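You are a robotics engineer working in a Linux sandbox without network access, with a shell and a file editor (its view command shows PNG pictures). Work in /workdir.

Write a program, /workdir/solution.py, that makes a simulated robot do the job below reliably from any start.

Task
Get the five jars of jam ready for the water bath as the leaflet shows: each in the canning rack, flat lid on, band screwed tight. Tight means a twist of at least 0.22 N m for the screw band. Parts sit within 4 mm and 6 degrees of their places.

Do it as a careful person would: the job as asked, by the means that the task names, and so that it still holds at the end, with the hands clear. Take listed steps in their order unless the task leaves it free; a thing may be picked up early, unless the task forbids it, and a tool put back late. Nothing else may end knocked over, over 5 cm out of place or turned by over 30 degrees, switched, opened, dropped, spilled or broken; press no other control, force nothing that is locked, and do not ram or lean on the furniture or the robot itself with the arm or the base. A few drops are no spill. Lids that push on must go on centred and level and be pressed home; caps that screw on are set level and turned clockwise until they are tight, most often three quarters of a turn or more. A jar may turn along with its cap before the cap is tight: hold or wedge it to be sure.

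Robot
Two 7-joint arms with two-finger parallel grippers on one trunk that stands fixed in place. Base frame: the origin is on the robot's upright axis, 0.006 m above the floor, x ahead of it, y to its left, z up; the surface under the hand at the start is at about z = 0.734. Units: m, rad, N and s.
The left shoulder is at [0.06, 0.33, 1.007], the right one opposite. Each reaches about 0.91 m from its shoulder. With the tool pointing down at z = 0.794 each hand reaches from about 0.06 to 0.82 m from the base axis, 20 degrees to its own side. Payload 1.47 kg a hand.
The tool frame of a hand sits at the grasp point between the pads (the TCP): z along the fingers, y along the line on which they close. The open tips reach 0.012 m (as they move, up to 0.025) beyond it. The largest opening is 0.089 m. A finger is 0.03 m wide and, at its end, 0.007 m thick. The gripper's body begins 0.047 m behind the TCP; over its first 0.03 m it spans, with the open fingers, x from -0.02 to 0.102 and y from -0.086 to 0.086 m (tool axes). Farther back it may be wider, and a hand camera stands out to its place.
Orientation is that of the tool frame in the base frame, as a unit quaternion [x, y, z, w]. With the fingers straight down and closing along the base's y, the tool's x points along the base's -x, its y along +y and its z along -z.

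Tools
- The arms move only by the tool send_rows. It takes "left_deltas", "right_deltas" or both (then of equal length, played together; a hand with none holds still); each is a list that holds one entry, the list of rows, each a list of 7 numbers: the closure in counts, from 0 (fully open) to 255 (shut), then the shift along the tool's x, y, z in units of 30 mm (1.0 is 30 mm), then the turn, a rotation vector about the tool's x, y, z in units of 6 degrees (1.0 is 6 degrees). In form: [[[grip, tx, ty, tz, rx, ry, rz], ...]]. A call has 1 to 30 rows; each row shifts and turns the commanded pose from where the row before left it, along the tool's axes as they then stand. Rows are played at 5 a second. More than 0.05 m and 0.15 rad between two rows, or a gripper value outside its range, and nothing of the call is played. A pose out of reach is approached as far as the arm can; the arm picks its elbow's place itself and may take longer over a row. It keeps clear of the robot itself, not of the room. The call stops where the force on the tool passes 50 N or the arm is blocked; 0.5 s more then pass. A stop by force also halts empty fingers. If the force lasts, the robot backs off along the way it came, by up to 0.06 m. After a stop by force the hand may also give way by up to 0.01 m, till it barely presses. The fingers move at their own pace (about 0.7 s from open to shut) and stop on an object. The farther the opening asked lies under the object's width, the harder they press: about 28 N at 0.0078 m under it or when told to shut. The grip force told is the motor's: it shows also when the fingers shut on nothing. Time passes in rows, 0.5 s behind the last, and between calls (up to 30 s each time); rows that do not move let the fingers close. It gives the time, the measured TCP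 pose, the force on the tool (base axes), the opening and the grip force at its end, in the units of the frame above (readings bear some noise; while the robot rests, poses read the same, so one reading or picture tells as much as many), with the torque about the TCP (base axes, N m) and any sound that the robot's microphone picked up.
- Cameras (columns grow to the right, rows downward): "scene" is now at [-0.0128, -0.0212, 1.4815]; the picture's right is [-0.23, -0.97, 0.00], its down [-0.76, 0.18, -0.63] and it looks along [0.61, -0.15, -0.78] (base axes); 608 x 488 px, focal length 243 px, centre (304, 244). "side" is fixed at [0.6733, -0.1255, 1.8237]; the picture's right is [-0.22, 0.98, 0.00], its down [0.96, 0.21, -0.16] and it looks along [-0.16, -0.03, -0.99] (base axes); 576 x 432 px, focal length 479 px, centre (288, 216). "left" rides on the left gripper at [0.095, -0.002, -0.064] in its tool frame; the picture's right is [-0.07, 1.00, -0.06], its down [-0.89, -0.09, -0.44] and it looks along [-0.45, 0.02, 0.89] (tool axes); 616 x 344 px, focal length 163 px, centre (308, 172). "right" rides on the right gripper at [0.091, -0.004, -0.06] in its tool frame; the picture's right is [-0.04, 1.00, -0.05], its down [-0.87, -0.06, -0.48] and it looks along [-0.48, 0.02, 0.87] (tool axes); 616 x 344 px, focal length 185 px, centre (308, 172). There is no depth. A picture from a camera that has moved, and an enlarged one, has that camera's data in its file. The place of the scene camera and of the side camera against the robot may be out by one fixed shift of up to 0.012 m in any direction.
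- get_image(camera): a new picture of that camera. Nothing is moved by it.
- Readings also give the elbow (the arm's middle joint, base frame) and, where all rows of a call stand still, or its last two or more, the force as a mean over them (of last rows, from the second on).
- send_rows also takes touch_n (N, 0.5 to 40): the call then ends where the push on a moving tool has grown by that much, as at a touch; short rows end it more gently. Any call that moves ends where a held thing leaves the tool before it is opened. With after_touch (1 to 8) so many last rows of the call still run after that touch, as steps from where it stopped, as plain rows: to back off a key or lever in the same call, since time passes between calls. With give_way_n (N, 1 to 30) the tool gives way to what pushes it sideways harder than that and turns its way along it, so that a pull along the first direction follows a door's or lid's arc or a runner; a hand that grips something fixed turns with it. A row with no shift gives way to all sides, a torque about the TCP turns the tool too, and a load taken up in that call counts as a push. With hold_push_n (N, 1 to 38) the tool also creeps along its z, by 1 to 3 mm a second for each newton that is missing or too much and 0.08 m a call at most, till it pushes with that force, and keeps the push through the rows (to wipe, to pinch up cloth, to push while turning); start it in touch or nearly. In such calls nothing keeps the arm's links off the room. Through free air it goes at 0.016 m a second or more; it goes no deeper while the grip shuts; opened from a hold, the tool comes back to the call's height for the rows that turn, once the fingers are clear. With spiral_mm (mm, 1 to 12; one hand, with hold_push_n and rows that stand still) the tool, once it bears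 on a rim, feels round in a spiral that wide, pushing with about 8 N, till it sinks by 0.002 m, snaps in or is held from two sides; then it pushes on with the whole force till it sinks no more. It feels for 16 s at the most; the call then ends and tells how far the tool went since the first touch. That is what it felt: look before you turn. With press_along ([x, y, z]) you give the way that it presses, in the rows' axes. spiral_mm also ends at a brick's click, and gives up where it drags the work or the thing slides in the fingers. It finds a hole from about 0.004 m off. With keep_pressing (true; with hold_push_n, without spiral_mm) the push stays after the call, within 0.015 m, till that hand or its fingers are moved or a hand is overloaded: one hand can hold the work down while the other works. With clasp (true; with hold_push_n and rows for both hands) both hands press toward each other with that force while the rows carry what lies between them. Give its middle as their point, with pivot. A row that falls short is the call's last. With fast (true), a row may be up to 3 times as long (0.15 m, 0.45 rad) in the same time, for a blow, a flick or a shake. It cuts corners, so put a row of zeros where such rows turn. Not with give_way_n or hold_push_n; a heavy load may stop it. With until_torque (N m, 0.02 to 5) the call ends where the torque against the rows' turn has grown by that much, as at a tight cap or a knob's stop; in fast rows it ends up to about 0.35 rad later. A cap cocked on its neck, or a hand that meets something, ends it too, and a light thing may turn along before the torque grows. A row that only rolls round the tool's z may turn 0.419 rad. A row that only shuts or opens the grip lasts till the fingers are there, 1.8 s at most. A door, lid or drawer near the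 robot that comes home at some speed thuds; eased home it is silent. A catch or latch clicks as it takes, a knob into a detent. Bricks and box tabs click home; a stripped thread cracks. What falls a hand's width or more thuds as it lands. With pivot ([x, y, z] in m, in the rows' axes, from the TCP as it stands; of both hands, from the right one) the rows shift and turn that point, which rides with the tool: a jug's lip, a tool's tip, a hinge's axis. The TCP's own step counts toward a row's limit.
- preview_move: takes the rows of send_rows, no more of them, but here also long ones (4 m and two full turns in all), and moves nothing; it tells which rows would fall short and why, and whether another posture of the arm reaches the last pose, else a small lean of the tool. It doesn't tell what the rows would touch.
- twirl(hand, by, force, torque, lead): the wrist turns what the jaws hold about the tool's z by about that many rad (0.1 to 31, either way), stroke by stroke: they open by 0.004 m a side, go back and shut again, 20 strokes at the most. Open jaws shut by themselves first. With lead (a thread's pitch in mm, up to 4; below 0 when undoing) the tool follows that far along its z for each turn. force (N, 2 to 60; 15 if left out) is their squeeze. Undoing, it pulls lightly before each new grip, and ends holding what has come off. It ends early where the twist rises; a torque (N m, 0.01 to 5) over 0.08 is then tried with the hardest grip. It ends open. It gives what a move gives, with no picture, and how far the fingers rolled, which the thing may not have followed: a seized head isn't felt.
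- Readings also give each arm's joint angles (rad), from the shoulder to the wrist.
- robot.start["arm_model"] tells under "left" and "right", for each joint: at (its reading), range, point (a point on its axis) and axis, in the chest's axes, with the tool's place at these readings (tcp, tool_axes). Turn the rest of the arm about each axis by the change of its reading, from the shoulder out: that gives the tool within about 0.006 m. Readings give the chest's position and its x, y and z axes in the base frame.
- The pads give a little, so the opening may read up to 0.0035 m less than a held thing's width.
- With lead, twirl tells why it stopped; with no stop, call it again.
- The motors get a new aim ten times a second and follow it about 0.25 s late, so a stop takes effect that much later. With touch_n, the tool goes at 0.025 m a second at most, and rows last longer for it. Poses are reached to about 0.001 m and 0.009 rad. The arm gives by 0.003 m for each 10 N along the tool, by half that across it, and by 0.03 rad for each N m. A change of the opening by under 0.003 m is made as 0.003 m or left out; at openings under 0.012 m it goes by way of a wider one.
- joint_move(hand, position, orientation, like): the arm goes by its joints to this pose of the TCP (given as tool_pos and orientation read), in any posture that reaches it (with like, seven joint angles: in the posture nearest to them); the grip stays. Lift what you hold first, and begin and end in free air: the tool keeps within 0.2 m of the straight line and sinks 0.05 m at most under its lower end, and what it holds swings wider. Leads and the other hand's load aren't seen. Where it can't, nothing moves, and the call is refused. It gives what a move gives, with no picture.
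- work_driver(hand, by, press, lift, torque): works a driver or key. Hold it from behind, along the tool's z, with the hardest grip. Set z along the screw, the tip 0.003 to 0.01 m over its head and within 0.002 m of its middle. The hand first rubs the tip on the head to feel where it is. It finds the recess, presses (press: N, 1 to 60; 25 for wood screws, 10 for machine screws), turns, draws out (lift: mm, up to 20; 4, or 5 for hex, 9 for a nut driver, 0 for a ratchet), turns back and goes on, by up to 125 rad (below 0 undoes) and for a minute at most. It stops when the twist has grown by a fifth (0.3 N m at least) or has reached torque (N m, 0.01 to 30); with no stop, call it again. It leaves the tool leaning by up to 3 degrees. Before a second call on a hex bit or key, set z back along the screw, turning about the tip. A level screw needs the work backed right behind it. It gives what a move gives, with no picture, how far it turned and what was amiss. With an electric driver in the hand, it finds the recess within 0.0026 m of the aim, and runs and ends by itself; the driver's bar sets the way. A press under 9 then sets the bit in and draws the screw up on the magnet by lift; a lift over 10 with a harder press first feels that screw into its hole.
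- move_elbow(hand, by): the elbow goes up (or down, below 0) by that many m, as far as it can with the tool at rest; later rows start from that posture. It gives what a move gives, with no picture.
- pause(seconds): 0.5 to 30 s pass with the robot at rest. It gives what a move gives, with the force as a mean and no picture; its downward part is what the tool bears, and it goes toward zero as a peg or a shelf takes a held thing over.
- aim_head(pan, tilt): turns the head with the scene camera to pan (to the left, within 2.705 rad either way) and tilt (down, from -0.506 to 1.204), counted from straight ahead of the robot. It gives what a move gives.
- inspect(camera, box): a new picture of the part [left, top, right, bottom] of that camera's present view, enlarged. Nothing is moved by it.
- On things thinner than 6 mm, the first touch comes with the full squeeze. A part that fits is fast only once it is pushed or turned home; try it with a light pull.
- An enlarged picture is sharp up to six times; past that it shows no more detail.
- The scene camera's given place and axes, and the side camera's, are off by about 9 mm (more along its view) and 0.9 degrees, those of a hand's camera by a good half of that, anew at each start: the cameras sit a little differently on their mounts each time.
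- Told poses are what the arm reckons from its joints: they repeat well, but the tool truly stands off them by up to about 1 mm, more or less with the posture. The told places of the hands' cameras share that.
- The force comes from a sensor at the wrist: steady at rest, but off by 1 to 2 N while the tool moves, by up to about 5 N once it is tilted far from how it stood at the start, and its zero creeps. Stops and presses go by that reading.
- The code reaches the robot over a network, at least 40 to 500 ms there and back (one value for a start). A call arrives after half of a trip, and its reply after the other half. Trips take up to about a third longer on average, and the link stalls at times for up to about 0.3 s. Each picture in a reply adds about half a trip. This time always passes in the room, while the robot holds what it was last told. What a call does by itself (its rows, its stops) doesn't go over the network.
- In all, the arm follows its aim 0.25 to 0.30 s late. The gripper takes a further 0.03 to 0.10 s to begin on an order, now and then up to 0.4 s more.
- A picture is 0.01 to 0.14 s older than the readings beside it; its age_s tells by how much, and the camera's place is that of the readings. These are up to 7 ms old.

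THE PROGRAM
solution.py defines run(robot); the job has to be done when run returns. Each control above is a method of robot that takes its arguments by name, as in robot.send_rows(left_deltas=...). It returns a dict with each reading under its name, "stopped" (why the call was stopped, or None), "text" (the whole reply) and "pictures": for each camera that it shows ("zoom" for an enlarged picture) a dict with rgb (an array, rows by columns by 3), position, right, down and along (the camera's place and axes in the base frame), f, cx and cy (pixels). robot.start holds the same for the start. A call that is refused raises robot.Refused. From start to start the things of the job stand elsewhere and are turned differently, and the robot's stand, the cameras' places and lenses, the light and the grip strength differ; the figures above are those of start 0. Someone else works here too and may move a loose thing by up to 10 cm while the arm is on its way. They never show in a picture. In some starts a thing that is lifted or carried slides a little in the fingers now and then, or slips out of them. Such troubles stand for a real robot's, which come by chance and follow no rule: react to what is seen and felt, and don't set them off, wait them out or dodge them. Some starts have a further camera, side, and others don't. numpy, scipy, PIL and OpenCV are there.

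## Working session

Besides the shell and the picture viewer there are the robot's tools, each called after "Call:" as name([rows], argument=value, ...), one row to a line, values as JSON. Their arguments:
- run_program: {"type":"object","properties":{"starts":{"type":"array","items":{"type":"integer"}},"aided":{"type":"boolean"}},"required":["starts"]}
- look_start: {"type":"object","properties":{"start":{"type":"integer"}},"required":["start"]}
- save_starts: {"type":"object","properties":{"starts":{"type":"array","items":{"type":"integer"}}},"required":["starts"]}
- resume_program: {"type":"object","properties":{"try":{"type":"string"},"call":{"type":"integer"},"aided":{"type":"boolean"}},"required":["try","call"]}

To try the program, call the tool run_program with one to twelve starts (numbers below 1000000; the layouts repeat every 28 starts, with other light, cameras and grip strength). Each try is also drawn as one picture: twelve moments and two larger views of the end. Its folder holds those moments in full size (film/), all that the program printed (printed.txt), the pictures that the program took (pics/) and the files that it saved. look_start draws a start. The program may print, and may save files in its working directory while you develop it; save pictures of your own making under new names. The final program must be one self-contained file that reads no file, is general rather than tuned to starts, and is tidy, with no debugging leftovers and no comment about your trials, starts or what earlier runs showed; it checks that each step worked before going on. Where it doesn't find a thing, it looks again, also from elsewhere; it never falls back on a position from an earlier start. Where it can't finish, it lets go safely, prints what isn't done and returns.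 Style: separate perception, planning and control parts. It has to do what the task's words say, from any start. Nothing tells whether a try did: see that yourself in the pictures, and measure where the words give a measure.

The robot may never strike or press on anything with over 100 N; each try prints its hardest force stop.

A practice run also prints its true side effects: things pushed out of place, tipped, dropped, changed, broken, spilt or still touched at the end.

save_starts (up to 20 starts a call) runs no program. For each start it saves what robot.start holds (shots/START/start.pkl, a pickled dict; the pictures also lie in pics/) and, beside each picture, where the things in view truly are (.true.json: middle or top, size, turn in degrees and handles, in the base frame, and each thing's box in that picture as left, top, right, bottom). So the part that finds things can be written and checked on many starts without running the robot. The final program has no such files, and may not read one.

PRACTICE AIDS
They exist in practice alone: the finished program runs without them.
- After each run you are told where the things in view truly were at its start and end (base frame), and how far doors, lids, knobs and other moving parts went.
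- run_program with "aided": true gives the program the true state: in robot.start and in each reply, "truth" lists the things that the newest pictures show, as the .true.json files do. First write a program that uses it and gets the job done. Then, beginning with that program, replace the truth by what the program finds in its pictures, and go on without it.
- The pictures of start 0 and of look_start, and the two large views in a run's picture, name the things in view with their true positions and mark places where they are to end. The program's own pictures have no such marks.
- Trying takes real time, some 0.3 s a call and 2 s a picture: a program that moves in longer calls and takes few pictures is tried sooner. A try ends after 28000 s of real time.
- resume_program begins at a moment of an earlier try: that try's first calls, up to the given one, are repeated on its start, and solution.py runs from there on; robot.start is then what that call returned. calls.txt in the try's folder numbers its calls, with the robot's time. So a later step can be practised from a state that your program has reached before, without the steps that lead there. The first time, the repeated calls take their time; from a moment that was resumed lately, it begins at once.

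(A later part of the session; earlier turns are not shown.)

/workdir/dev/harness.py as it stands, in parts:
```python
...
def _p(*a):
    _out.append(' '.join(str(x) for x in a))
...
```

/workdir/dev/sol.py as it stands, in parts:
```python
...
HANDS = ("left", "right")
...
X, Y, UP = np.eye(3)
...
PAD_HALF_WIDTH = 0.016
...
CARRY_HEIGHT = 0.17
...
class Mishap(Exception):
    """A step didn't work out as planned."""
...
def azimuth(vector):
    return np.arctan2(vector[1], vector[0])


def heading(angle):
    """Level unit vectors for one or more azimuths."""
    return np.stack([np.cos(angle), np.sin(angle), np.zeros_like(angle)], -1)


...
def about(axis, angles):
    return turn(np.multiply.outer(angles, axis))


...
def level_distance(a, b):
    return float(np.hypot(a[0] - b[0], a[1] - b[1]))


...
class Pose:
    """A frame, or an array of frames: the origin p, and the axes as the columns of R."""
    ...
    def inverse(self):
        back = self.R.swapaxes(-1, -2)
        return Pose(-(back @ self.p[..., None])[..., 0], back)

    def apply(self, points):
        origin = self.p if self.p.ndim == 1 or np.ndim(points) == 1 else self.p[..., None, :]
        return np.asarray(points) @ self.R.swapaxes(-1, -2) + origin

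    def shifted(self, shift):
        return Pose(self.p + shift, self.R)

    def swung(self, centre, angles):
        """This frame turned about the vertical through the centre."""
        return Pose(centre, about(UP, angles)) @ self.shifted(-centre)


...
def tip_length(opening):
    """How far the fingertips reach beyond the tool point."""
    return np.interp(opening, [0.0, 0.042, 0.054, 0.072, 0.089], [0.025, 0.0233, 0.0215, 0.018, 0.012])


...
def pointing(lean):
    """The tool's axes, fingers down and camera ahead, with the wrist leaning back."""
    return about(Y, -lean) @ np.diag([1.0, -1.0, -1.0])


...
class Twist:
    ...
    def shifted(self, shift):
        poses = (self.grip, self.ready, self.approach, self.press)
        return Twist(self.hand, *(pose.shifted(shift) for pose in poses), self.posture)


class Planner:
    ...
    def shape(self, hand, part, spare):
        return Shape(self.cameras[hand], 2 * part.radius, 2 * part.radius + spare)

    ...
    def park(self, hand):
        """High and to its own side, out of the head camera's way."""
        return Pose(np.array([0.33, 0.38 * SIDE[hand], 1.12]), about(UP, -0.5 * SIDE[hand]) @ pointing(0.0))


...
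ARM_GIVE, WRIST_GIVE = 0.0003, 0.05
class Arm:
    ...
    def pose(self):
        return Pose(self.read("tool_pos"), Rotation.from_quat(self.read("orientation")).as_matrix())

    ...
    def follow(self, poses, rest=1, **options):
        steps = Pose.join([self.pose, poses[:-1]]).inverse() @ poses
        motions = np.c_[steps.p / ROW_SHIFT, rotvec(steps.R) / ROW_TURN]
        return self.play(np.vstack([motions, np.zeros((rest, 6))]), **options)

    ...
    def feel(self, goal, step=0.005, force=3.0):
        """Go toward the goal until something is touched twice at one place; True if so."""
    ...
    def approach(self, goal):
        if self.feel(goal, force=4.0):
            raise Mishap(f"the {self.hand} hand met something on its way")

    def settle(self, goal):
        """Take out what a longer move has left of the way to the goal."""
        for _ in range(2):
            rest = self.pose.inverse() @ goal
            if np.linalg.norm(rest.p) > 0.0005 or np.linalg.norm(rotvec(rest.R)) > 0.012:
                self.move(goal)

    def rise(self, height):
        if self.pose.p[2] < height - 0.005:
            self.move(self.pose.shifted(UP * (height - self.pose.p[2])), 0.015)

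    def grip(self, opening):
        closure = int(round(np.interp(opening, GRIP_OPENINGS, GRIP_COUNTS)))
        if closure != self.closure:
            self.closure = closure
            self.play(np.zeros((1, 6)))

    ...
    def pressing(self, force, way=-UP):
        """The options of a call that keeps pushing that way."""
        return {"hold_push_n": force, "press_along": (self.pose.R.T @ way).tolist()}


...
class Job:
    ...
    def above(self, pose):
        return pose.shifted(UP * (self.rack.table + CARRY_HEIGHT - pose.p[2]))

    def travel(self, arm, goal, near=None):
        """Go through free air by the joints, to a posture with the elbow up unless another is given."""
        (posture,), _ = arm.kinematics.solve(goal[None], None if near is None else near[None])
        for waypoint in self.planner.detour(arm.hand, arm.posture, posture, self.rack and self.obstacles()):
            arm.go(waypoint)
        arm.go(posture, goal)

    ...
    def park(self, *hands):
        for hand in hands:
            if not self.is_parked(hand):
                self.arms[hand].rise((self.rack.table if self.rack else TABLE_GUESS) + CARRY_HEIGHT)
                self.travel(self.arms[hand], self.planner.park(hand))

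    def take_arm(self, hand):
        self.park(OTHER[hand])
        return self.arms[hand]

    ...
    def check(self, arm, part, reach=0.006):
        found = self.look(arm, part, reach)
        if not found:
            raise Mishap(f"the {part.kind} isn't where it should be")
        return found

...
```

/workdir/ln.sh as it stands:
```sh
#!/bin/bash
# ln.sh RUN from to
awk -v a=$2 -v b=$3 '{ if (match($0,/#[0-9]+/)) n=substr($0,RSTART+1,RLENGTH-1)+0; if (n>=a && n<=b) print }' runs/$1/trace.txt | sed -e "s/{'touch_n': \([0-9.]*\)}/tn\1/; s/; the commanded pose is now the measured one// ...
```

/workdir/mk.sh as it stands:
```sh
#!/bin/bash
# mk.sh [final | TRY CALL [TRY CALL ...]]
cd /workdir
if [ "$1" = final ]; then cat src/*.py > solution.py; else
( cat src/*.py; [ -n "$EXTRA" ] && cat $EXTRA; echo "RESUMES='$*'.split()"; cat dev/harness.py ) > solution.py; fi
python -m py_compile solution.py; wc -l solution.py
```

Call:
resume_program(try="021_start13", call=795, aided=true)

```text
start 13: the program ran to its end; ended at 1545 s after 317 calls; force stops 0; side effects: none; picture: runs/026_start13/film.png
truly, at the start (base frame, m): canning rack middle [0.596, -0.177, 0.765], turned -109.0 degrees; canning jar middle [0.705, 0.14, 0.779], turned -120.0 degrees; flat lid middle [0.64, -0.409, 0.761], turned 72.0 degrees; canning jar middle [0.704, 0.205, 0.779], turned 72.0 degrees; flat lid middle [0.627, -0.492, 0.761], turned 74.0 degrees; canning jar middle [0.616, 0.127, 0.779], turned 151.0 degrees; flat lid middle [0.536, -0.398, 0.761], turned 89.0 degrees; canning jar middle [0.688, 0.057, 0.779], turned 129.0 degrees; flat lid middle [0.528, -0.481, 0.761], turned -102.0 degrees; canning jar middle [0.43, -0.173, 0.771], turned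 86.0 degrees; flat lid middle [0.435, -0.385, 0.761], turned -72.0 degrees; screw band middle [0.606, 0.224, 0.755], turned 64.0 degrees; screw band middle [0.491, 0.3, 0.747], turned 68.0 degrees; screw band middle [0.441, 0.0, 0.747], turned -58.0 degrees; screw band middle [0.408, -0.254, 0.747], turned 140.0 degrees; screw band middle [0.405, -0.467, 0.755], turned 100.0 degrees
truly, at the end (base frame, m): canning rack middle [0.599, -0.176, 0.765], turned -109.0 degrees; canning jar middle [0.533, -0.197, 0.777], turned 45.0 degrees; flat lid middle [0.596, -0.243, 0.807], turned 150.0 degrees; canning jar middle [0.559, -0.121, 0.777], turned 115.0 degrees; flat lid middle [0.558, -0.121, 0.807], turned -176.0 degrees; canning jar middle [0.662, -0.198, 0.777], turned 124.0 degrees; flat lid middle [0.661, -0.198, 0.807], turned 110.0 degrees; canning jar middle [0.638, -0.123, 0.777], turned 172.0 degrees; flat lid middle [0.639, -0.123, 0.807], turned -2.0 degrees; canning jar middle [0.597, -0.243, 0.777], turned 136.0 degrees; flat lid middle [0.533, -0.197, 0.807], turned 103.0 degrees; screw band middle [0.533, -0.197, 0.803], turned -158.0 degrees; screw band middle [0.559, -0.121, 0.803], turned -144.0 degrees; screw band middle [0.662, -0.198, 0.803], turned -29.0 degrees; screw band middle [0.638, -0.123, 0.803], turned -142.0 degrees; screw band middle [0.597, -0.243, 0.803], turned 107.0 degrees
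resumed ['021_start13', 795]
calls 1112 real 877
```

```bash
cd /workdir && grep ' X' runs/026_start13/trace.txt; ./ln.sh 026_start13 803 840 170 | sed 's/ q .*//; s/work>//; s/{.hold_push_n.: //' | grep -v X
```

```text
   X 4 1 12/1N 8 b3 r0 | 13/2N 10 b8 r0 | 13/1N 10 b12 r0 |
   X 4 1 24/1N 17 b16 r1 | 24/2N 13 b20 r2 | 23/2N 10 b24 r2 | 24/1N 9 b29 r3 |
   X 4 1 33/3N 14 b33 r2 | 35/2N 18 b37 r3 | 35/3N 15 b42 r4 | 35/3N 16 b46 r3 | 36/4N 13 b50 r3 |
   X 4 -1 33/1N -7 b47 r4 | 33/1N -12 b42 r1 | 34/3N -9 b38 r-3 | 35/2N 0 b33 r-8 | 33/0N -7 b29 r-12 |
   X 4 1 34/1N 2 b33 r-8 | 33/1N 5 b37 r-4 | 34/0N 7 b42 r1 | 33/1N 20 b46 r3 | 34/2N 15 b50 r3 | 33/1N 13 b54 r3 |
   X 3 1 14/0N 5 b4 r1 | 16/2N 9 b8 r1 | 13/0N 5 b12 r0 |
   X 3 1 24/1N 13 b16 r1 | 23/3N 13 b20 r2 | 25/2N 18 b25 r2 | 24/2N 12 b29 r2 |
   X 3 1 34/2N 17 b33 r2 | 33/2N 19 b38 r3 | 34/2N 18 b42 r3 | 33/3N 17 b46 r3 | 34/2N 20 b50 r3 |
   X 3 -1 32/3N -21 b47 r3 | 32/2N -14 b42 r3 | 34/2N -13 b38 r2 | 34/2N -13 b34 r3 | 33/2N -10 b30 r3 |
   X 3 1 34/1N 17 b33 r2 | 35/1N 28 b37 r2 | 32/1N 23 b42 r3 | 34/2N 19 b46 r3 | 33/1N 16 b50 r3 | 35/2N 18 b55 r4 |
   X 2 1 12/1N 5 b3 r0 | 13/1N 7 b8 r1 | 14/0N 6 b12 r1 |
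   X 2 1 24/0N 11 b16 r2 | 24/0N 9 b20 r2 | 24/0N 12 b24 r2 | 24/0N 18 b29 r3 |
   X 2 1 34/1N 18 b33 r3 | 33/0N 18 b37 r3 | 34/0N 15 b41 r3 | 34/1N 20 b46 r4 | 35/0N 21 b50 r4 |
   X 2 -1 33/0N -12 b46 r3 | 35/0N -11 b42 r3 | 34/1N -12 b38 r3 | 34/3N -14 b34 r3 | 34/2N -17 b29 r2 |
   X 2 1 35/1N 11 b33 r3 | 35/0N 14 b37 r3 | 33/0N 13 b41 r3 | 34/0N 16 b45 r3 | 35/1N 15 b49 r3 | 33/0N 18 b54 r4 |
   X 1 1 13/0N 8 b4 r0 | 15/1N 11 b8 r0 | 14/0N 9 b13 r1 |
   X 1 1 24/0N 10 b17 r2 | 24/0N 10 b21 r2 | 25/0N 11 b25 r2 | 24/0N 13 b30 r2 |
   X 1 1 34/1N 16 b34 r3 | 33/0N 16 b38 r3 | 34/1N 14 b42 r3 | 35/1N 16 b46 r3 | 34/1N 14 b51 r4 |
   X 1 -1 34/0N -15 b47 r3 | 34/0N -13 b43 r3 | 34/1N -14 b39 r3 | 34/1N -14 b34 r2 | 33/2N -14 b30 r2 |
   X 1 1 33/1N 11 b33 r2 | 34/1N 12 b38 r3 | 34/0N 16 b42 r3 | 33/0N 14 b46 r3 | 34/2N 13 b51 r4 | 34/1N 24 b55 r3 |
   X 0 1 14/0N 6 b4 r0 | 13/1N 3 b9 r1 | 14/1N 6 b13 r1 |
   X 0 1 23/1N -3 b17 r1 | 23/1N 8 b21 r2 | 24/2N 9 b26 r3 | 24/2N 8 b30 r3 |
   X 0 1 34/4N 16 b34 r3 | 34/4N 14 b38 r3 | 34/3N 15 b42 r3 | 34/3N 15 b46 r3 | 34/3N 18 b51 r4 |
   X 0 -1 33/3N -14 b47 r2 | 34/3N -8 b43 r-2 | 33/2N -6 b39 r-6 | 33/2N -8 b34 r-10 | 33/2N -5 b30 r-14 |
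   X 0 1 35/3N 3 b34 r-10 | 34/2N 4 b38 r-6 | 33/2N 3 b42 r-2 | 34/3N 10 b47 r2 | 34/4N 18 b51 r3 | 34/3N 19 b55 r4 |
#804 t1285 r feel 8 tn3.0 [0.598 -0.2433 0.8356] F [0.4 -0.4 0.5] T [0.0 0.06 0.0] R [ 0.1 -0.3] o 0.0312 0.3
#805 t1286 r feel 5 tn3.0 [0.5979 -0.2433 0.8355] F [0.1 -0.3 0.6] T [0.01 0.05 0.0] R [ 0.1 -0.3] o 0.0312 0.0
#806 t1287 r follow 4 5} [0.5981 -0.2433 0.8354] F [-2.2 -0.7 5.4] T [-0.05 0.12 0.0] R [ 0.1 -0.2] o 0.0312 0.3
#807 t1288 r follow 4 10} [0.5981 -0.2434 0.8353] F [-2.7 -1.2 9.7] T [-0.06 0.18 0.01] R [ 0.4 -0.2] o 0.0312 0.7
#808 t1290 r follow 4 14} [0.5981 -0.2434 0.8353] F [-3.5 -1.6 13.9] T [-0.07 0.25 0.01] R [ 0.4 -0.2] o 0.0316 1.2
#809 t1291 r follow 3 14} [0.598 -0.2433 0.8353] F [-0.8 -0.7 12.2] T [-0.05 0.18 0.08] R [ 0.5 -0.2] o 0.0312 1.2
#811 t1292 r follow 3 14} [0.5981 -0.243 0.8353] F [-1.6 -0.6 13.8] T [0.0 0.29 0.09] R [0.7 0. ] o 0.0316 1.5
#813 t1294 r follow 3 14} [0.5984 -0.2434 0.8353] F [-0.6 -1.2 13.6] T [-0.04 0.19 0.1] R [0.7 0.1] o 0.0316 1.6
#815 t1296 r follow 4 19} [0.5987 -0.2435 0.8351] F [-2.3 -1.0 20.1] T [-0.13 0.3 0.03] R [ 1. -0.1] o 0.03 8.4
#816 t1298 r follow 4 24} [0.5988 -0.2432 0.8351] F [-1.7 -1.2 23.1] T [-0.1 0.34 0.01] R [0.9 0.1] o 0.0291 2.4
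#817 t1299 r follow 3 24} [0.5988 -0.2436 0.8351] F [-0.6 -0.8 24.0] T [0.05 0.34 0.17] R [0.9 0.1] o 0.0291 2.8
#819 t1300 r follow 3 24} [0.5987 -0.2438 0.8351] F [-1.1 -2.2 24.4] T [-0.09 0.33 0.13] R [ 0.9 -0.1] o 0.0291 3.3
#821 t1302 r follow 3 24} [0.5983 -0.2441 0.8352] F [1.4 -2.6 23.3] T [-0.02 0.3 0.09] R [ 1.1 -0.2] o 0.0291 3.3
#823 t1303 r follow 3 24} [0.5984 -0.2445 0.8351] F [-0.9 -1.9 24.3] T [-0.05 0.31 0.09] R [ 1. -0.2] o 0.0291 3.3
#825 t1304 r follow 4 29} [0.5985 -0.2442 0.835] F [-1.4 -2.7 28.8] T [-0.1 0.39 0.02] R [ 1.1 -0.2] o 0.0296 4.1
#826 t1306 r follow 4 34} [0.5985 -0.2443 0.8349] F [-2.6 -2.5 34.5] T [-0.06 0.47 0.01] R [ 1.2 -0.4] o 0.03 5.3
#827 t1307 r follow 3 34} [0.5982 -0.2441 0.8349] F [-0.3 -3.5 33.6] T [-0.01 0.43 0.14] R [ 1.3 -0.3] o 0.03 5.9
#829 t1308 r follow 3 34} [0.598 -0.2446 0.8348] F [-1.2 -2.7 35.1] T [-0.04 0.43 0.18] R [ 1.1 -0.6] o 0.0304 6.0
#831 t1310 r follow 3 34} [0.5978 -0.2443 0.8349] F [-1.4 -3.4 35.5] T [0.03 0.49 0.15] R [ 1.4 -0.6] o 0.0304 6.4
#833 t1311 r follow 3 34} [0.5974 -0.2441 0.8348] F [-1.3 -3.2 35.6] T [0.05 0.47 0.15] R [ 1.1 -0.6] o 0.0304 6.0
#835 t1312 r follow 3 34} [0.597 -0.2441 0.8348] F [-3.1 -2.4 36.1] T [0.1 0.47 0.13] R [ 1.1 -0.8] o 0.0304 5.8
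#837 t1314 r follow 3 34} [0.5973 -0.2435 0.8349] F [0.0 -1.7 33.2] T [0.22 0.31 -0.09] R [ 1.2 -0.8] o 0.03 5.6
#839 t1315 r follow 3 34} [0.5976 -0.2436 0.8349] F [0.0 -1.5 33.6] T [0.13 0.35 -0.14] R [ 1.1 -0.7] o 0.03 5.0
```

```bash
cd /workdir
ls runs/026_start13/pics | head -5; ls runs/026_start13/pics | wc -l; python - <<'E'
import glob,cv2,numpy as np
f=sorted(glob.glob('/workdir/runs/026_start13/pics/*.png'))
ims=[cv2.imread(f[i]) for i in (0,6)]
ims=[cv2.resize(i,None,fx=700/i.shape[0],fy=700/i.shape[0],interpolation=cv2.INTER_AREA) for i in ims]
cv2.imwrite('/workdir/pics/m.png',np.hstack(ims))
E
sed -n 1,80p src/2_parts.py
```

```text
1001_zoom.json
1001_zoom.png
1003_zoom.json
1003_zoom.png
1007_zoom.json
252


# =============================================================================
# Perception: jars, lids and bands, by fitting their outlines to edges
# =============================================================================

# Circles that show as edges: radius, depth under the top, and the span of the
# visible arc in half turns from the side that faces the camera.
CIRCLES = {
    "jar": [(0.0216, 0.0, 0.0, 0.35), (0.0237, 0.0, 0.0, 1.0), (0.0222, 0.0, 0.75, 1.0),
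            (0.0216, 0.006, 0.45, 1.0), (0.025, 0.006, 0.0, 0.35), (0.0253, 0.0193, 0.0, 0.25),
            (0.0271, 0.0628, 0.0, 0.4)],
    "lid": [(0.0247, 0.0, 0.0, 1.0)],
    "band": [(0.0205, 0.0, 0.0, 1.0), (0.0265, 0.0, 0.0, 1.0), (0.0278, 0.0145, 0.0, 0.35)],
}
JAR_WALL = np.linspace(0.022, 0.058, 10)
LEAST_SCORE = 0.35
CERTAIN_SCORE = {"jar": 0.38, "lid": 0.65, "band": 0.4}
CLEAR_SCORE = {"jar": 0.55, "lid": 0.65, "band": 0.6}


def edge_field(rgb):
    """Edges as vectors of their doubled direction, up to 1 long for strong ones."""
    colour = cv2.GaussianBlur(log_colour(rgb), (0, 0), 0.7)
    colour = 2.0 * colour - colour.mean(2, keepdims=True)
    gx, gy = cv2.Sobel(colour, -1, 1, 0, scale=0.3), cv2.Sobel(colour, -1, 0, 1, scale=0.3)
    xx, yy, xy = (gx * gx).sum(2), (gy * gy).sum(2), (gx * gy).sum(2)
    return np.dstack([xx - yy, 2 * xy]) / (xx + yy + 0.07)[..., None]


def doubled(normals):
    x, y = normals[..., 0], normals[..., 1]
    return np.stack([x * x - y * y, 2 * x * y], -1)


def outline(part, view):
    """Points on the part's visible edges, their pixels and the edges' normals there."""
    frame = Pose(part.top, tilt_to(part.axis))
    eye = frame.inverse().apply(view.pose.p)
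    steps = np.linspace(-1, 1, 48, endpoint=False) + 1 / 48
    points, tangents = [], []
    for radius, depth, start, end in CIRCLES[part.kind]:
        angles = azimuth(eye) + np.pi * steps[(abs(steps) > start) & (abs(steps) < end)]
        points.append(radius * heading(angles) - depth * UP)
        tangents.append(heading(angles + np.pi / 2))
    if part.kind == "jar" and np.hypot(*eye[:2]) > 1.5 * part.radius:
        for way in (-1, 1):
            angle = azimuth(eye) + way * np.arccos(part.radius / np.hypot(*eye[:2]))
            points.append(RADIUS["jar"] * heading(angle) - JAR_WALL[:, None] * UP)
            tangents.append(np.tile(UP, (len(JAR_WALL), 1)))
    points = frame.apply(part.scale * np.vstack(points))
    pixels = view.project(points)
    along = view.project(points + 1e-4 * np.vstack(tangents) @ frame.R.T) - pixels
    normals = along[:, ::-1] * [1, -1] / np.maximum(np.linalg.norm(along, axis=1, keepdims=True), 1e-9)
    return points, pixels, normals


class Patch:
    """The edges round a part, resampled as a camera aimed at it would see them."""

    def __init__(self, view, part, step, reach=0.008):
        self.step = max(step, view.pixel_size(part.middle))
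        self.view = view.aimed(part.middle, np.hypot(part.radius, part.height / 2) * 1.15 + reach, self.step)
        self.edges = edge_field(self.view.rgb)

    def slide(self, part):
        """The part shifted across the view to where its outline fits best."""
        _, pixels, normals = outline(part, self.view)
        cells = np.round(pixels).astype(int)
        corner = cells.min(0)
        template = np.zeros((*(np.ptp(cells, axis=0)[::-1] + 1), 2), np.float32)
        if template.shape[0] > len(self.edges) or template.shape[1] > len(self.edges):
            return replace(part, score=0.0)
        template[tuple((cells - corner).T[::-1])] = doubled(normals) / len(cells)
        soft = cv2.GaussianBlur(self.edges, (0, 0), 0.7)
        _, score, _, place = cv2.minMaxLoc(cv2.matchTemplate(soft, template, cv2.TM_CCORR))
        top = self.view.on_plane(self.view.project(part.top) + place - corner, part.top[2])
        return replace(part, top=top, score=score)

    def profiles(self, pixels, normals, offsets):
```

View /workdir/pics/m.png

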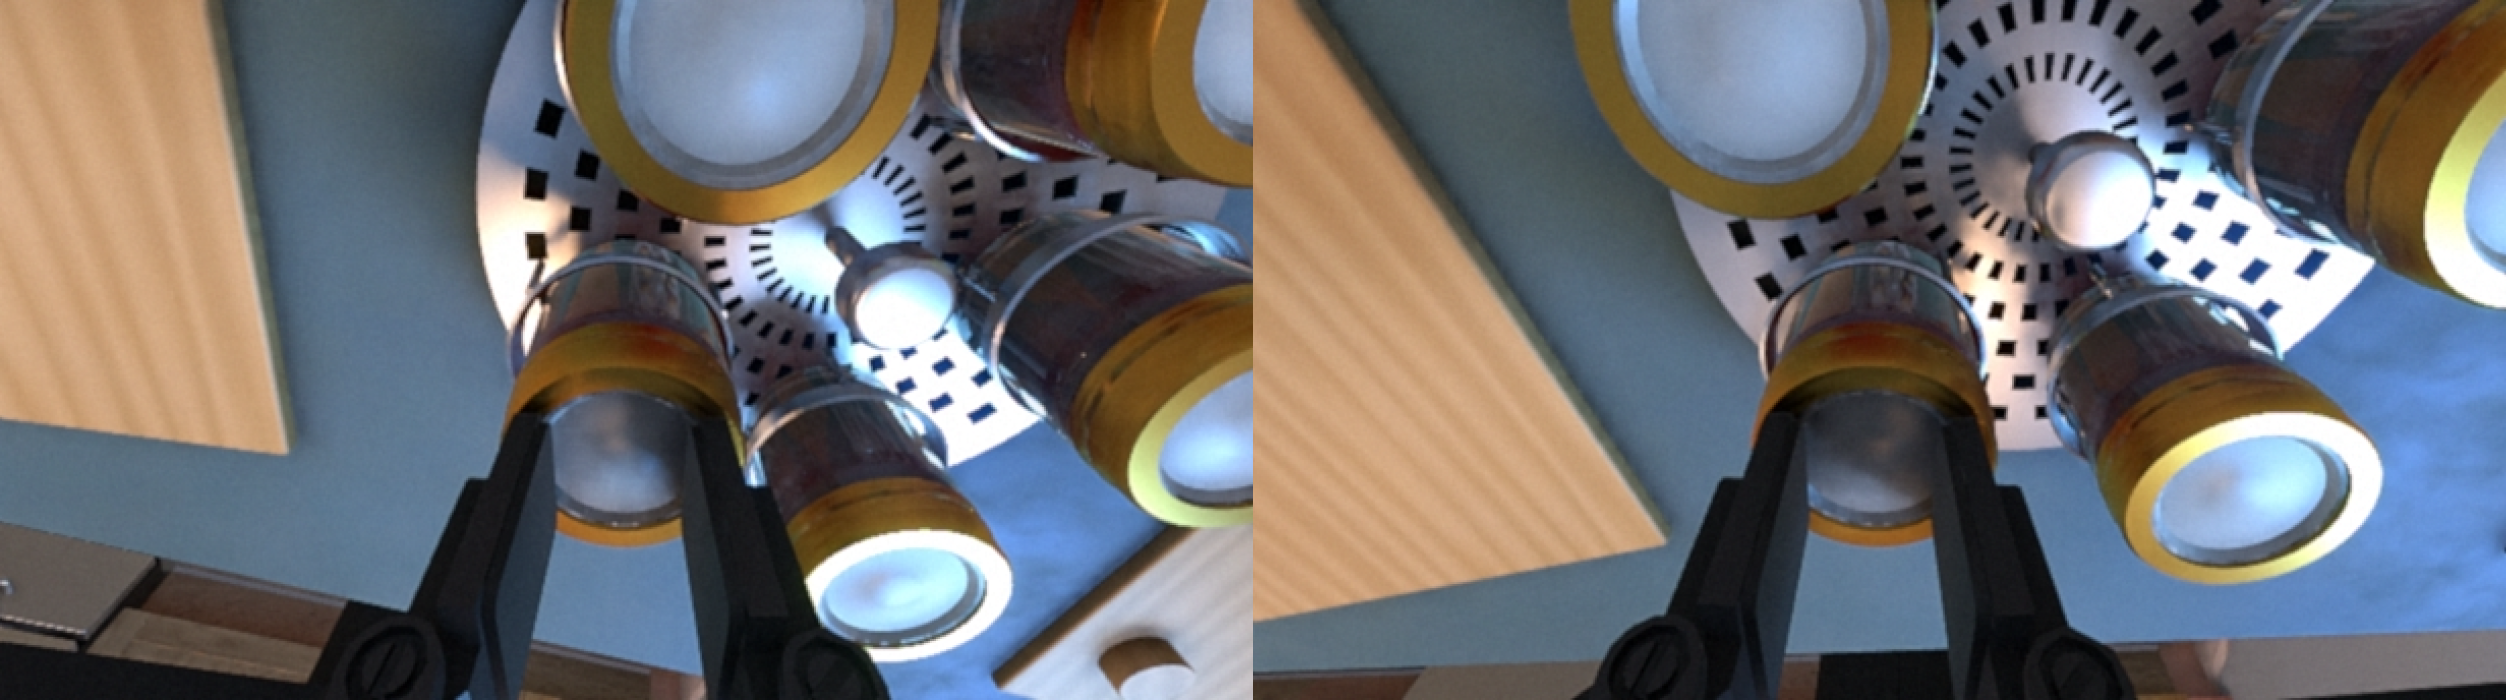

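```bash
cd /workdir && cat > dev/x_top.py <<'E'

def _ys(arm, at):
    rep = arm.robot.inspect(camera=arm.hand, box=[200, 60, 420, 320]); o = []
    for k in ('screw band', 'canning jar'):
        ts = [t for t in rep['truth'] if t['name'] == k and level_distance(t['centre'], at) < 0.03]
        o.append(ts[0] if ts else dict(yaw=np.nan, tilt=np.nan))
    r = [t for t in rep['truth'] if t['name'] == 'canning rack'][0]
    return np.array([-o[0]['yaw'], o[1]['yaw'] - o[0]['yaw'], o[1]['tilt'], 1000 * r['centre'][0], 1000 * r['centre'][1]])
def _work(self):
    self.park(*HANDS)
    for ring, lean in ((4, 0), (3, 0), (2, 8), (1, 16), (0, 0)):
        band = replace(self.rings[ring]['band'], axis=UP)
        arm = self.take_arm('right')
        op = (0.036 if lean else 0.032) * band.scale
        out_ = heading(azimuth(band.top - arm.kinematics.shoulder))
        R = about(UP, azimuth(out_) + 0.3) @ pointing(np.radians(lean))
        g = Pose(band.top - R @ [-PAD_HALF_WIDTH * bool(lean), 0, tip_length(op)], R)
        arm.grip(op)
        self.travel(arm, self.above(g)); arm.approach(g.shifted(0.03 * UP))
        f = self.check(arm, band, 0.012); g = g.shifted(f.top - band.top); top = f.top
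        arm.settle(g.shifted(0.007 * UP))
        z = arm.load(top); y0 = _ys(arm, top)
        arm.feel(g.shifted(-0.008 * UP), 0.002)
        held = arm.pose.inverse().apply(top); z0 = arm.pose.p[2]
        def load(): return arm.load(arm.pose.apply(held)) - z
        def ease(side):
            off = (top - arm.pose.apply(held)) * [1, 1, 0]
            if side: off = off - out_ * (off @ out_)
            return 0.7 * off + (load()[0] + side * out_) * ARM_GIVE * [1, 1, 0] * (0.7 if side else 1)
        for now in (5, 10, 15, 20, 26, 32):
            arm.follow(arm.pose.shifted(ease(0))[None], rest=3, keep_pressing=True, **arm.pressing(now))
        for side, n in ((6, 4), (10, 3), (13, 3), (16, 3)):
            out = []
            for k in range(n):
                arm.follow(arm.pose.swung(arm.pose.apply(held), -np.array([1, 2]) * 0.025).shifted(ease(side)), rest=0, keep_pressing=True, **arm.pressing(32))
                l = load(); y = (_ys(arm, top) - y0 + 180) % 360 - 180
                out.append('%d/%d,%dN T%d b%.0f r%.0f t%.0f rk%.0f,%.0f d%.1f |' % (l[0, 2], -l[0] @ out_, l[0] @ np.cross(UP, out_), 100 * l[1, 2], *y, 1000 * (arm.pose.apply(held) - top) @ out_))
                if arm.pose.p[2] < z0 - 0.004: raise Mishap('slid off')
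            _p('   X', ring, side, *out)
            if (arm.pose.apply(held) - top) @ out_ > 0.009: break
        for now in (20, 10, 3):
            arm.follow(arm.pose.shifted(load()[0] * ARM_GIVE * [1, 1, 0])[None], rest=3, keep_pressing=True, **arm.pressing(now))
        arm.rise(self.rack.table + CARRY_HEIGHT)
        _p('   X end', (_ys(arm, top) - y0 + 180) % 360 - 180)
    self.park(*HANDS)
Job.work = _work
Job.report = lambda self: None
E
EXTRA=dev/x_top.py ./mk.sh 021_start13 795
```

```text
1877 solution.py
```

Call:
resume_program(try="021_start13", call=795, aided=true)

```text
start 13: the program ran to its end; ended at 1313 s after 41 calls; force stops 0; side effects: none; picture: runs/027_start13/film.png
truly, at the start (base frame, m): canning rack middle [0.596, -0.177, 0.765], turned -109.0 degrees; canning jar middle [0.705, 0.14, 0.779], turned -120.0 degrees; flat lid middle [0.64, -0.409, 0.761], turned 72.0 degrees; canning jar middle [0.704, 0.205, 0.779], turned 72.0 degrees; flat lid middle [0.627, -0.492, 0.761], turned 74.0 degrees; canning jar middle [0.616, 0.127, 0.779], turned 151.0 degrees; flat lid middle [0.536, -0.398, 0.761], turned 89.0 degrees; canning jar middle [0.688, 0.057, 0.779], turned 129.0 degrees; flat lid middle [0.528, -0.481, 0.761], turned -102.0 degrees; canning jar middle [0.43, -0.173, 0.771], turned 86.0 degrees; flat lid middle [0.435, -0.385, 0.761], turned -72.0 degrees; screw band middle [0.606, 0.224, 0.755], turned 64.0 degrees; screw band middle [0.491, 0.3, 0.747], turned 68.0 degrees; screw band middle [0.441, 0.0, 0.747], turned -58.0 degrees; screw band middle [0.408, -0.254, 0.747], turned 140.0 degrees; screw band middle [0.405, -0.467, 0.755], turned 100.0 degrees
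truly, at the end (base frame, m): canning rack middle [0.599, -0.176, 0.765], turned -109.0 degrees; canning jar middle [0.533, -0.198, 0.777], turned 92.0 degrees; flat lid middle [0.597, -0.243, 0.807], turned -175.0 degrees; canning jar middle [0.558, -0.123, 0.777], turned 159.0 degrees; flat lid middle [0.558, -0.123, 0.807], turned -131.0 degrees; canning jar middle [0.662, -0.199, 0.777], turned 176.0 degrees; flat lid middle [0.662, -0.199, 0.807], turned 163.0 degrees; canning jar middle [0.639, -0.124, 0.777], turned -144.0 degrees; flat lid middle [0.64, -0.124, 0.807], turned 44.0 degrees; canning jar middle [0.597, -0.243, 0.777], turned 170.0 degrees; flat lid middle [0.533, -0.199, 0.807], turned 152.0 degrees; screw band middle [0.533, -0.198, 0.803], turned -107.0 degrees; screw band middle [0.558, -0.123, 0.803], turned -97.0 degrees; screw band middle [0.662, -0.199, 0.803], turned 26.0 degrees; screw band middle [0.639, -0.124, 0.803], turned -95.0 degrees; screw band middle [0.597, -0.243, 0.803], turned 140.0 degrees
resumed ['021_start13', 795]
Trouble: slid off
calls 836 real 95
```

```bash
cd /workdir && grep ' X' runs/027_start13/trace.txt
```

```text
   X 4 6 32/5,0N T12 b3 r3 t0 rk0,0 d1.1 | 32/5,0N T16 b5 r2 t0 rk0,0 d1.2 | 32/4,0N T14 b8 r3 t0 rk0,0 d1.4 | 32/4,0N T16 b11 r3 t0 rk0,0 d1.5 |
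   X 4 10 31/5,0N T17 b14 r3 t0 rk0,0 d1.7 | 32/7,0N T21 b17 r4 t0 rk0,0 d1.8 | 32/7,0N T22 b19 r4 t0 rk0,0 d2.1 |
   X 4 13 31/8,0N T18 b20 r4 t0 rk0,0 d2.8 | 33/10,0N T19 b20 r4 t0 rk1,1 d3.9 | 31/9,0N T17 b21 r4 t0 rk1,1 d4.5 |
```

```bash
cd /workdir && ./ln.sh 027_start13 803 840 190 | sed 's/ q .*//; s/work>//; s/{.hold_push_n.: //' | grep -v X; python - <<'E'
import glob,cv2,numpy as np
f=sorted(glob.glob('/workdir/runs/027_start13/pics/*.png'))
ims=[cv2.imread(f[i]) for i in (2,-3,-1)]
ims=[i[i.shape[0]//3:i.shape[0]*9//10, i.shape[1]//3:i.shape[1]*2//3] for i in ims]
ims=[cv2.resize(i,None,fx=420/i.shape[0],fy=420/i.shape[0],interpolation=cv2.INTER_AREA) for i in ims]
cv2.imwrite('/workdir/pics/m.png',np.hstack(ims))
E
```

```text
#804 t1284 r feel 8 tn3.0 [0.5976 -0.2434 0.8356] F [0.5 -0.3 0.5] T [0.05 0.06 0.0] R [-0.1 0.1] o 0.0312 0.1
#805 t1285 r feel 5 tn3.0 [0.5977 -0.2434 0.8356] F [0.3 -0.4 0.3] T [0.07 0.03 0.0] R [-0.1 0.1] o 0.0312 0.0
#806 t1287 r follow 4 5} [0.5978 -0.2435 0.8355] F [-2.4 -0.9 5.6] T [0.07 0.11 0.0] R [-0.1 0.1] o 0.0312 0.3
#807 t1288 r follow 4 10} [0.5978 -0.2434 0.8354] F [-2.9 -1.2 9.6] T [0.06 0.14 0.01] R [-0. 0.1] o 0.0312 0.8
#808 t1290 r follow 4 15} [0.5982 -0.2431 0.8351] F [-1.7 0.4 12.1] T [0.01 0.21 0.04] R [0.1 0.2] o 0.0264 0.2
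#809 t1292 r follow 4 20} [0.5985 -0.2435 0.8348] F [-4.2 -1.5 20.9] T [0.01 0.32 0.03] R [0.3 0.1] o 0.0288 0.9
#810 t1294 r follow 4 26} [0.5983 -0.2433 0.8345] F [-4.5 -0.9 26.0] T [-0.03 0.35 0.0] R [0.6 0.4] o 0.0304 4.6
#811 t1296 r follow 4 32} [0.5981 -0.243 0.8346] F [-4.5 -1.4 32.3] T [-0.12 0.44 0.0] R [1. 0.5] o 0.0288 5.1
#812 t1297 r follow 2 32} [0.5982 -0.2426 0.8348] F [-5.2 -1.7 32.7] T [-0.15 0.4 0.11] R [0.8 0.7] o 0.0288 5.1
#814 t1298 r follow 2 32} [0.5984 -0.2431 0.8348] F [-4.6 -1.2 32.7] T [-0.12 0.46 0.15] R [1. 0.5] o 0.0288 5.8
#816 t1299 r follow 2 32} [0.5985 -0.243 0.8348] F [-3.9 -1.0 32.2] T [-0.09 0.45 0.13] R [0.9 0.6] o 0.0288 5.1
#818 t1300 r follow 2 32} [0.5987 -0.2426 0.8345] F [-4.5 -0.3 32.6] T [-0.05 0.45 0.15] R [0.7 0.6] o 0.0288 5.6
#820 t1301 r follow 2 32} [0.5989 -0.2425 0.8345] F [-5.5 -0.4 31.7] T [0.0 0.42 0.16] R [0.6 0.4] o 0.0284 5.5
#822 t1302 r follow 2 32} [0.5991 -0.2426 0.8345] F [-7.4 -1.4 32.5] T [-0.06 0.5 0.2] R [0.7 0.4] o 0.0288 5.6
#824 t1303 r follow 2 32} [0.5994 -0.2427 0.8344] F [-7.6 -0.7 32.3] T [-0.07 0.45 0.21] R [0.7 0.4] o 0.0288 5.1
#826 t1304 r follow 2 32} [0.6001 -0.2429 0.8343] F [-7.9 -1.6 31.1] T [-0.08 0.29 0.17] R [0.8 0.5] o 0.0288 4.9
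#828 t1306 r follow 2 32} [0.6011 -0.2423 0.834] F [-10.3 -2.3 33.3] T [-0.16 0.22 0.18] R [0.8 0.7] o 0.0291 5.7
#830 t1307 r follow 2 32} [0.6018 -0.2427 0.8339] F [-9.0 -2.1 31.2] T [-0.19 0.23 0.16] R [0.8 0.6] o 0.0288 5.7
#832 t1308 r follow 2 32} [0.6042 -0.2443 0.8305] F [-4.9 -2.6 25.3] T [-0.14 -0.15 -0.01] R [1.2 0.4] o 0.038 10.1
!! TROUBLE #833 slid off
#834 t1310 r let_go>park>rise>move 7 [0.599 -0.2434 0.8502] F [0.3 -0.2 -0.7] T [0.02 0.05 -0.01] R [-0.3 0.5] o 0.0248 0.0
#835 t1311 r let_go>park>rise>move 5 [0.6036 -0.2436 0.9099] F [0.1 -0.2 -0.2] T [0.02 0.0 -0.01] R [1.4 0.5] o 0.0312 0.0
#836 t1313 r let_go>park>travel>go joint_move [0.33 -0.3794 1.1198] F [0.1 -0.3 -0.3] T [0.04 0.02 -0.01] R [0.1 0.3] o 0.0312 0.0
```

View /workdir/pics/m.png

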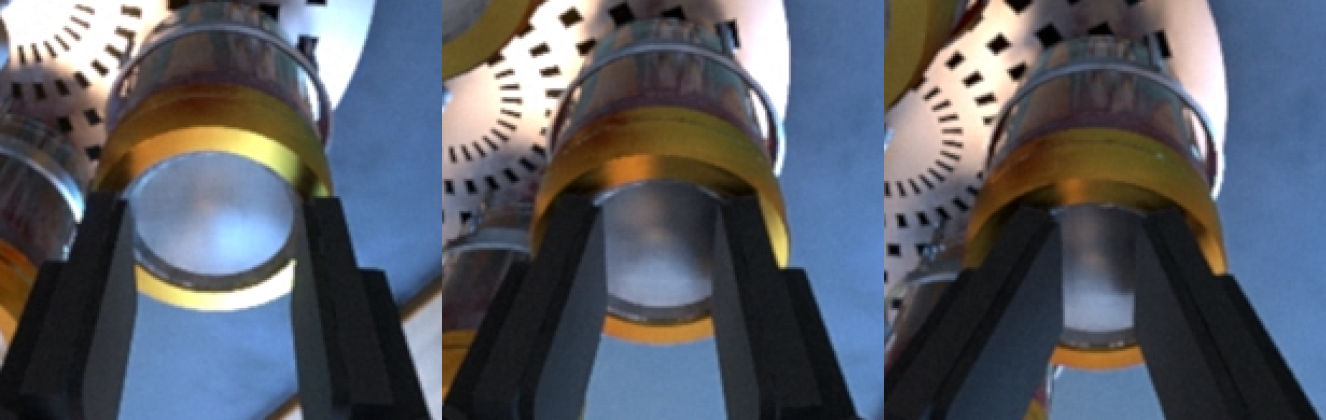

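```bash
cd /workdir
cat > dev/ab.py <<'E'
import sys,re,glob,pickle,numpy as np
np.set_printoptions(precision=1,suppress=True,linewidth=220)
g=lambda l,k:np.array(eval(re.search(k+r'(\[[^\]]*,[^\]]*\])',l)[1]))
w=lambda x:(x+180)%360-180
rows=[]
for d in sorted(glob.glob('/workdir/runs/021*')):
    cur=None
    for l in open(d+'/trace.txt'):
        l=l.replace('np.float64','')
        if 'fit tighten>look' in l:
            top=np.fromstring(re.search(r'band \[([^\]]*)\]',l)[1],sep=' '); m=re.search(r'ERR \[([^\]]*)\]',l); top=top-np.fromstring(m[1],sep=' ')
        if 'hold_down>settle' in l or 'hold_down>approach' in l: z=(g(l,' F '),g(l,' T '))
        if 'bear_down' in l: last=l
        if 'tighten>approach' in l: tl=l
        if 'STROKE' in l:
            m=re.search(r'\(+([-\d.nan]+)\)?, \(?([-\d.nan]+)\)+\s*$',l); b,rel=float(m[1]),float(m[2])
            if 'start' in l:
                R=np.sin(np.radians(np.fromstring(re.search(r' R \[([^\]]*)\]',last)[1],sep=' '))); zz=np.r_[R,0]
                p=g(last,'} ')*1000; F=g(last,' F ')-z[0]; T=g(last,' T ')-z[1]
                u=(top-p)*[1,1,0]; dist=np.linalg.norm(u); u/=dist; v=np.cross([0,0,1],u)
                M=T+np.cross((p-top)/1000,F); cop=np.array([-M[1],M[0],0])/F[2]*1000
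                lean=np.fromstring(re.search(r' R \[([^\]]*)\]',tl)[1],sep=' ')[0]
                cur=[d[-2:],last.split()[2],'lean %d/%d'%(lean,np.degrees(np.arcsin(R[0]))),'dist %.1f dz %.1f'%(dist,(p-top)[2]),'F',np.array([F@u,F@v,F[2]]).round(),'cop',np.array([cop@u,cop@v]).round(),'o',re.search(r' o (\S+)',last)[1][3:],'|']; rows.append(cur); r00=rel
            else:
                t=[float(x) for x in l.split('|')[0].split()[1:]]; P=np.array([float(x) for x in l.split('|')[1].split()[1:]])
                cur.append('%d:%d'%(100*max(t),w(rel-r00)))
for r in sorted(rows,key=lambda r:int(r[-1].split(':')[1])): print(*r)
E
python dev/ab.py | sed 's/\. /  /g; s/\.\]/]/g; s/  */ /g'
```

```text
t1 r lean -30/59 dist 14.6 dz 23.1 F [ 4 2 34] cop [-0 0] o 187 | 41:0 36:-1
t0 l lean -15/66 dist 17.2 dz 21.1 F [ 3 -1 28] cop [-2 -0] o 192 | 45:0 42:0
t0 l lean -23/60 dist 14.3 dz 22.8 F [ 3 -3 28] cop [1 1] o 189 | 40:0 44:0
t1 l lean -23/65 dist 16.0 dz 21.6 F [ 2 -2 36] cop [0 3] o 191 | 39:0 31:0
t1 r lean -22/66 dist 16.8 dz 21.3 F [ 2 2 36] cop [-1 0] o 184 | 32:0 40:0
12 l lean -16/66 dist 16.4 dz 22.3 F [ 3 -1 30] cop [2 0] o 189 | 37:-1 38:0
12 l lean -22/59 dist 15.0 dz 24.0 F [ 5 -1 32] cop [-2 2] o 189 | 38:1 40:0 47:0
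12 l lean -23/60 dist 14.8 dz 23.8 F [ 4 -2 29] cop [-1 -1] o 189 | 43:-1 41:0
13 l lean -23/66 dist 16.7 dz 22.7 F [ 3 -2 28] cop [-0 0] o 192 | 38:0 36:0
13 l lean -23/66 dist 16.3 dz 22.5 F [ 3 -2 35] cop [0 1] o 192 | 45:0 43:0
13 r lean -16/65 dist 17.0 dz 22.2 F [ 2 1 35] cop [-0 2] o 188 | 34:0 42:0 37:0
14 l lean -23/66 dist 16.0 dz 23.2 F [ 2 -1 33] cop [1 1] o 187 | 43:0 45:0
14 r lean -23/66 dist 18.6 dz 21.2 F [ 2 2 36] cop [-2 -2] o 187 | 50:0 40:0
17 r lean -22/59 dist 14.2 dz 22.6 F [ 5 1 35] cop [-2 -2] o 185 | 45:0 39:0
17 l lean -23/59 dist 13.5 dz 23.8 F [ 4 -2 35] cop [3 2] o 187 | 43:0 47:0
t3 l lean -23/65 dist 17.0 dz 21.7 F [ 2 -0 34] cop [-0 0] o 184 | 38:0 38:0
t4 l lean -23/60 dist 13.7 dz 24.2 F [ 4 -1 30] cop [-0 1] o 187 | 48:0 42:0
t6 r lean -22/60 dist 13.7 dz 23.1 F [ 5 2 33] cop [ 1 -1] o 189 | 42:-1 45:0
t6 l lean -23/66 dist 16.6 dz 21.5 F [ 3 -1 35] cop [-0 1] o 189 | 38:0 34:0
t6 r lean -15/66 dist 16.8 dz 21.6 F [ 3 0 35] cop [ 0 -3] o 189 | 48:1 43:0
t6 l lean -29/60 dist 13.6 dz 23.4 F [ 4 -2 33] cop [ 1 -0] o 189 | 45:0 37:0 43:0
t0 l lean -16/66 dist 17.6 dz 21.1 F [ 2 -3 34] cop [0 4] o 192 | 50:0 49:1
t1 r lean -22/66 dist 16.4 dz 21.3 F [ 2 1 34] cop [ 3 -2] o 184 | 31:0 36:1
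13 l lean -22/65 dist 17.1 dz 22.8 F [ 2 -2 32] cop [-0 -0] o 188 | 39:0 39:1
13 l lean -29/60 dist 14.4 dz 24.1 F [ 4 -2 30] cop [ 0 -0] o 184 | 39:2 40:1
16 l lean -23/59 dist 13.6 dz 23.8 F [ 4 -2 37] cop [3 3] o 183 | 50:1 53:1
17 r lean -22/66 dist 17.7 dz 21.2 F [ 2 2 36] cop [ 0 -6] o 185 | 35:1 25:1 17:1 24:1 34:1 32:2 30:1
t8 r lean -23/59 dist 14.3 dz 23.1 F [ 3 2 38] cop [ 1 -1] o 178 | 49:0 57:1
t8 r lean -23/59 dist 13.9 dz 23.1 F [ 4 2 37] cop [0 0] o 189 | 48:1 51:1
t8 r lean -23/65 dist 17.1 dz 21.6 F [ 3 -1 35] cop [-3 -3] o 189 | 40:0 51:1
t3 l lean -22/66 dist 17.1 dz 21.7 F [ 3 -1 30] cop [-1 -1] o 184 | 33:0 28:0 31:4 33:4 31:4
37 r lean -30/60 dist 14.4 dz 23.9 F [ 3 1 35] cop [ 0 -0] o 192 | 46:4 37:4
12 l lean -16/66 dist 15.7 dz 21.1 F [ 1 -3 35] cop [0 1] o 183 | 40:0 36:5
17 r lean -23/66 dist 16.7 dz 20.9 F [ 2 2 32] cop [ 2 -2] o 18 | 34:5 37:5
t6 l lean -30/66 dist 17.0 dz 21.6 F [ 3 -2 32] cop [ 0 -2] o 185 | 33:5 38:5 41:5 35:5
t8 r lean -16/66 dist 17.3 dz 21.7 F [ 3 0 35] cop [-2 0] o 185 | 42:0 41:5 35:5
t1 r lean -23/66 dist 17.3 dz 21.2 F [ 3 1 32] cop [ 1 -3] o 184 | 34:1 33:0 27:1 38:6
12 l lean -15/66 dist 15.8 dz 22.2 F [ 2 -3 33] cop [3 3] o 189 | 39:6 38:6
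16 l lean -15/65 dist 15.8 dz 22.3 F [ 3 -1 36] cop [-0 -0] o 18 | 53:0 44:6
t3 l lean -23/66 dist 16.7 dz 21.7 F [ 2 -2 35] cop [0 1] o 189 | 35:0 28:5 40:6
t3 l lean -23/60 dist 14.1 dz 23.4 F [ 4 -3 32] cop [1 3] o 191 | 28:1 37:1 32:6
t0 l lean -15/65 dist 16.7 dz 21.0 F [ 3 -2 32] cop [0 1] o 192 | 39:7 45:7
16 l lean -16/66 dist 17.0 dz 22.0 F [ 2 -1 35] cop [-2 1] o 18 | 43:1 44:7
17 r lean -22/60 dist 14.6 dz 22.8 F [ 4 2 36] cop [-1 -3] o 187 | 38:6 44:7
t8 r lean -16/65 dist 17.3 dz 21.5 F [ 2 2 36] cop [ 0 -1] o 185 | 50:7 42:7 43:7
t0 l lean -23/59 dist 14.0 dz 22.6 F [ 5 -2 31] cop [-1 2] o 197 | 46:1 43:8
16 l lean -16/66 dist 16.6 dz 21.9 F [ 2 -1 36] cop [-1 2] o 183 | 48:7 45:8
t4 l lean -23/66 dist 16.3 dz 22.3 F [ 3 -1 29] cop [1 2] o 192 | 36:1 32:6 36:8
t4 l lean -23/59 dist 12.9 dz 24.1 F [ 5 -1 33] cop [1 3] o 192 | 40:7 34:8 37:8 33:8 42:8
14 l lean -22/59 dist 13.4 dz 25.5 F [ 5 -1 34] cop [0 4] o 184 | 52:8 52:8 52:9
t3 r lean -22/66 dist 16.9 dz 21.7 F [ 2 1 34] cop [ 1 -2] o 184 | 35:7 38:7 35:8 18:8 32:8 28:8 27:9
t4 l lean -22/65 dist 16.0 dz 22.2 F [ 2 -2 35] cop [1 1] o 187 | 32:6 37:8 51:9 51:9
t4 r lean -22/59 dist 12.9 dz 23.9 F [ 4 1 39] cop [1 1] o 187 | 41:9 48:10
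37 r lean -23/66 dist 16.7 dz 21.4 F [ 3 1 34] cop [-0 -3] o 188 | 27:15 39:16 34:17 40:17 18:17 19:17 25:18
14 l lean -22/66 dist 15.5 dz 23.6 F [ 3 -1 34] cop [1 0] o 191 | 15:16 43:18 44:18 44:19
16 l lean -23/59 dist 15.7 dz 23.6 F [ 5 -1 36] cop [0 3] o 183 | 20:17 47:19 44:19
37 l lean -23/60 dist 15.3 dz 22.2 F [ 3 -1 35] cop [-2 -1] o 192 | 11:17 35:21 42:21
37 r lean -22/59 dist 14.8 dz 23.0 F [ 4 1 36] cop [-0 -0] o 188 | 18:16 27:31 23:32 40:32 35:32
37 l lean -23/60 dist 15.1 dz 22.4 F [ 2 -2 36] cop [ 0 -0] o 196 | 2:17 35:33 43:33 43:33 41:34
14 r lean -22/65 dist 20.4 dz 21.4 F [ 2 1 36] cop [-3 -1] o 191 | 13:17 12:33 21:38 18:38 22:39 36:39 35:39
```

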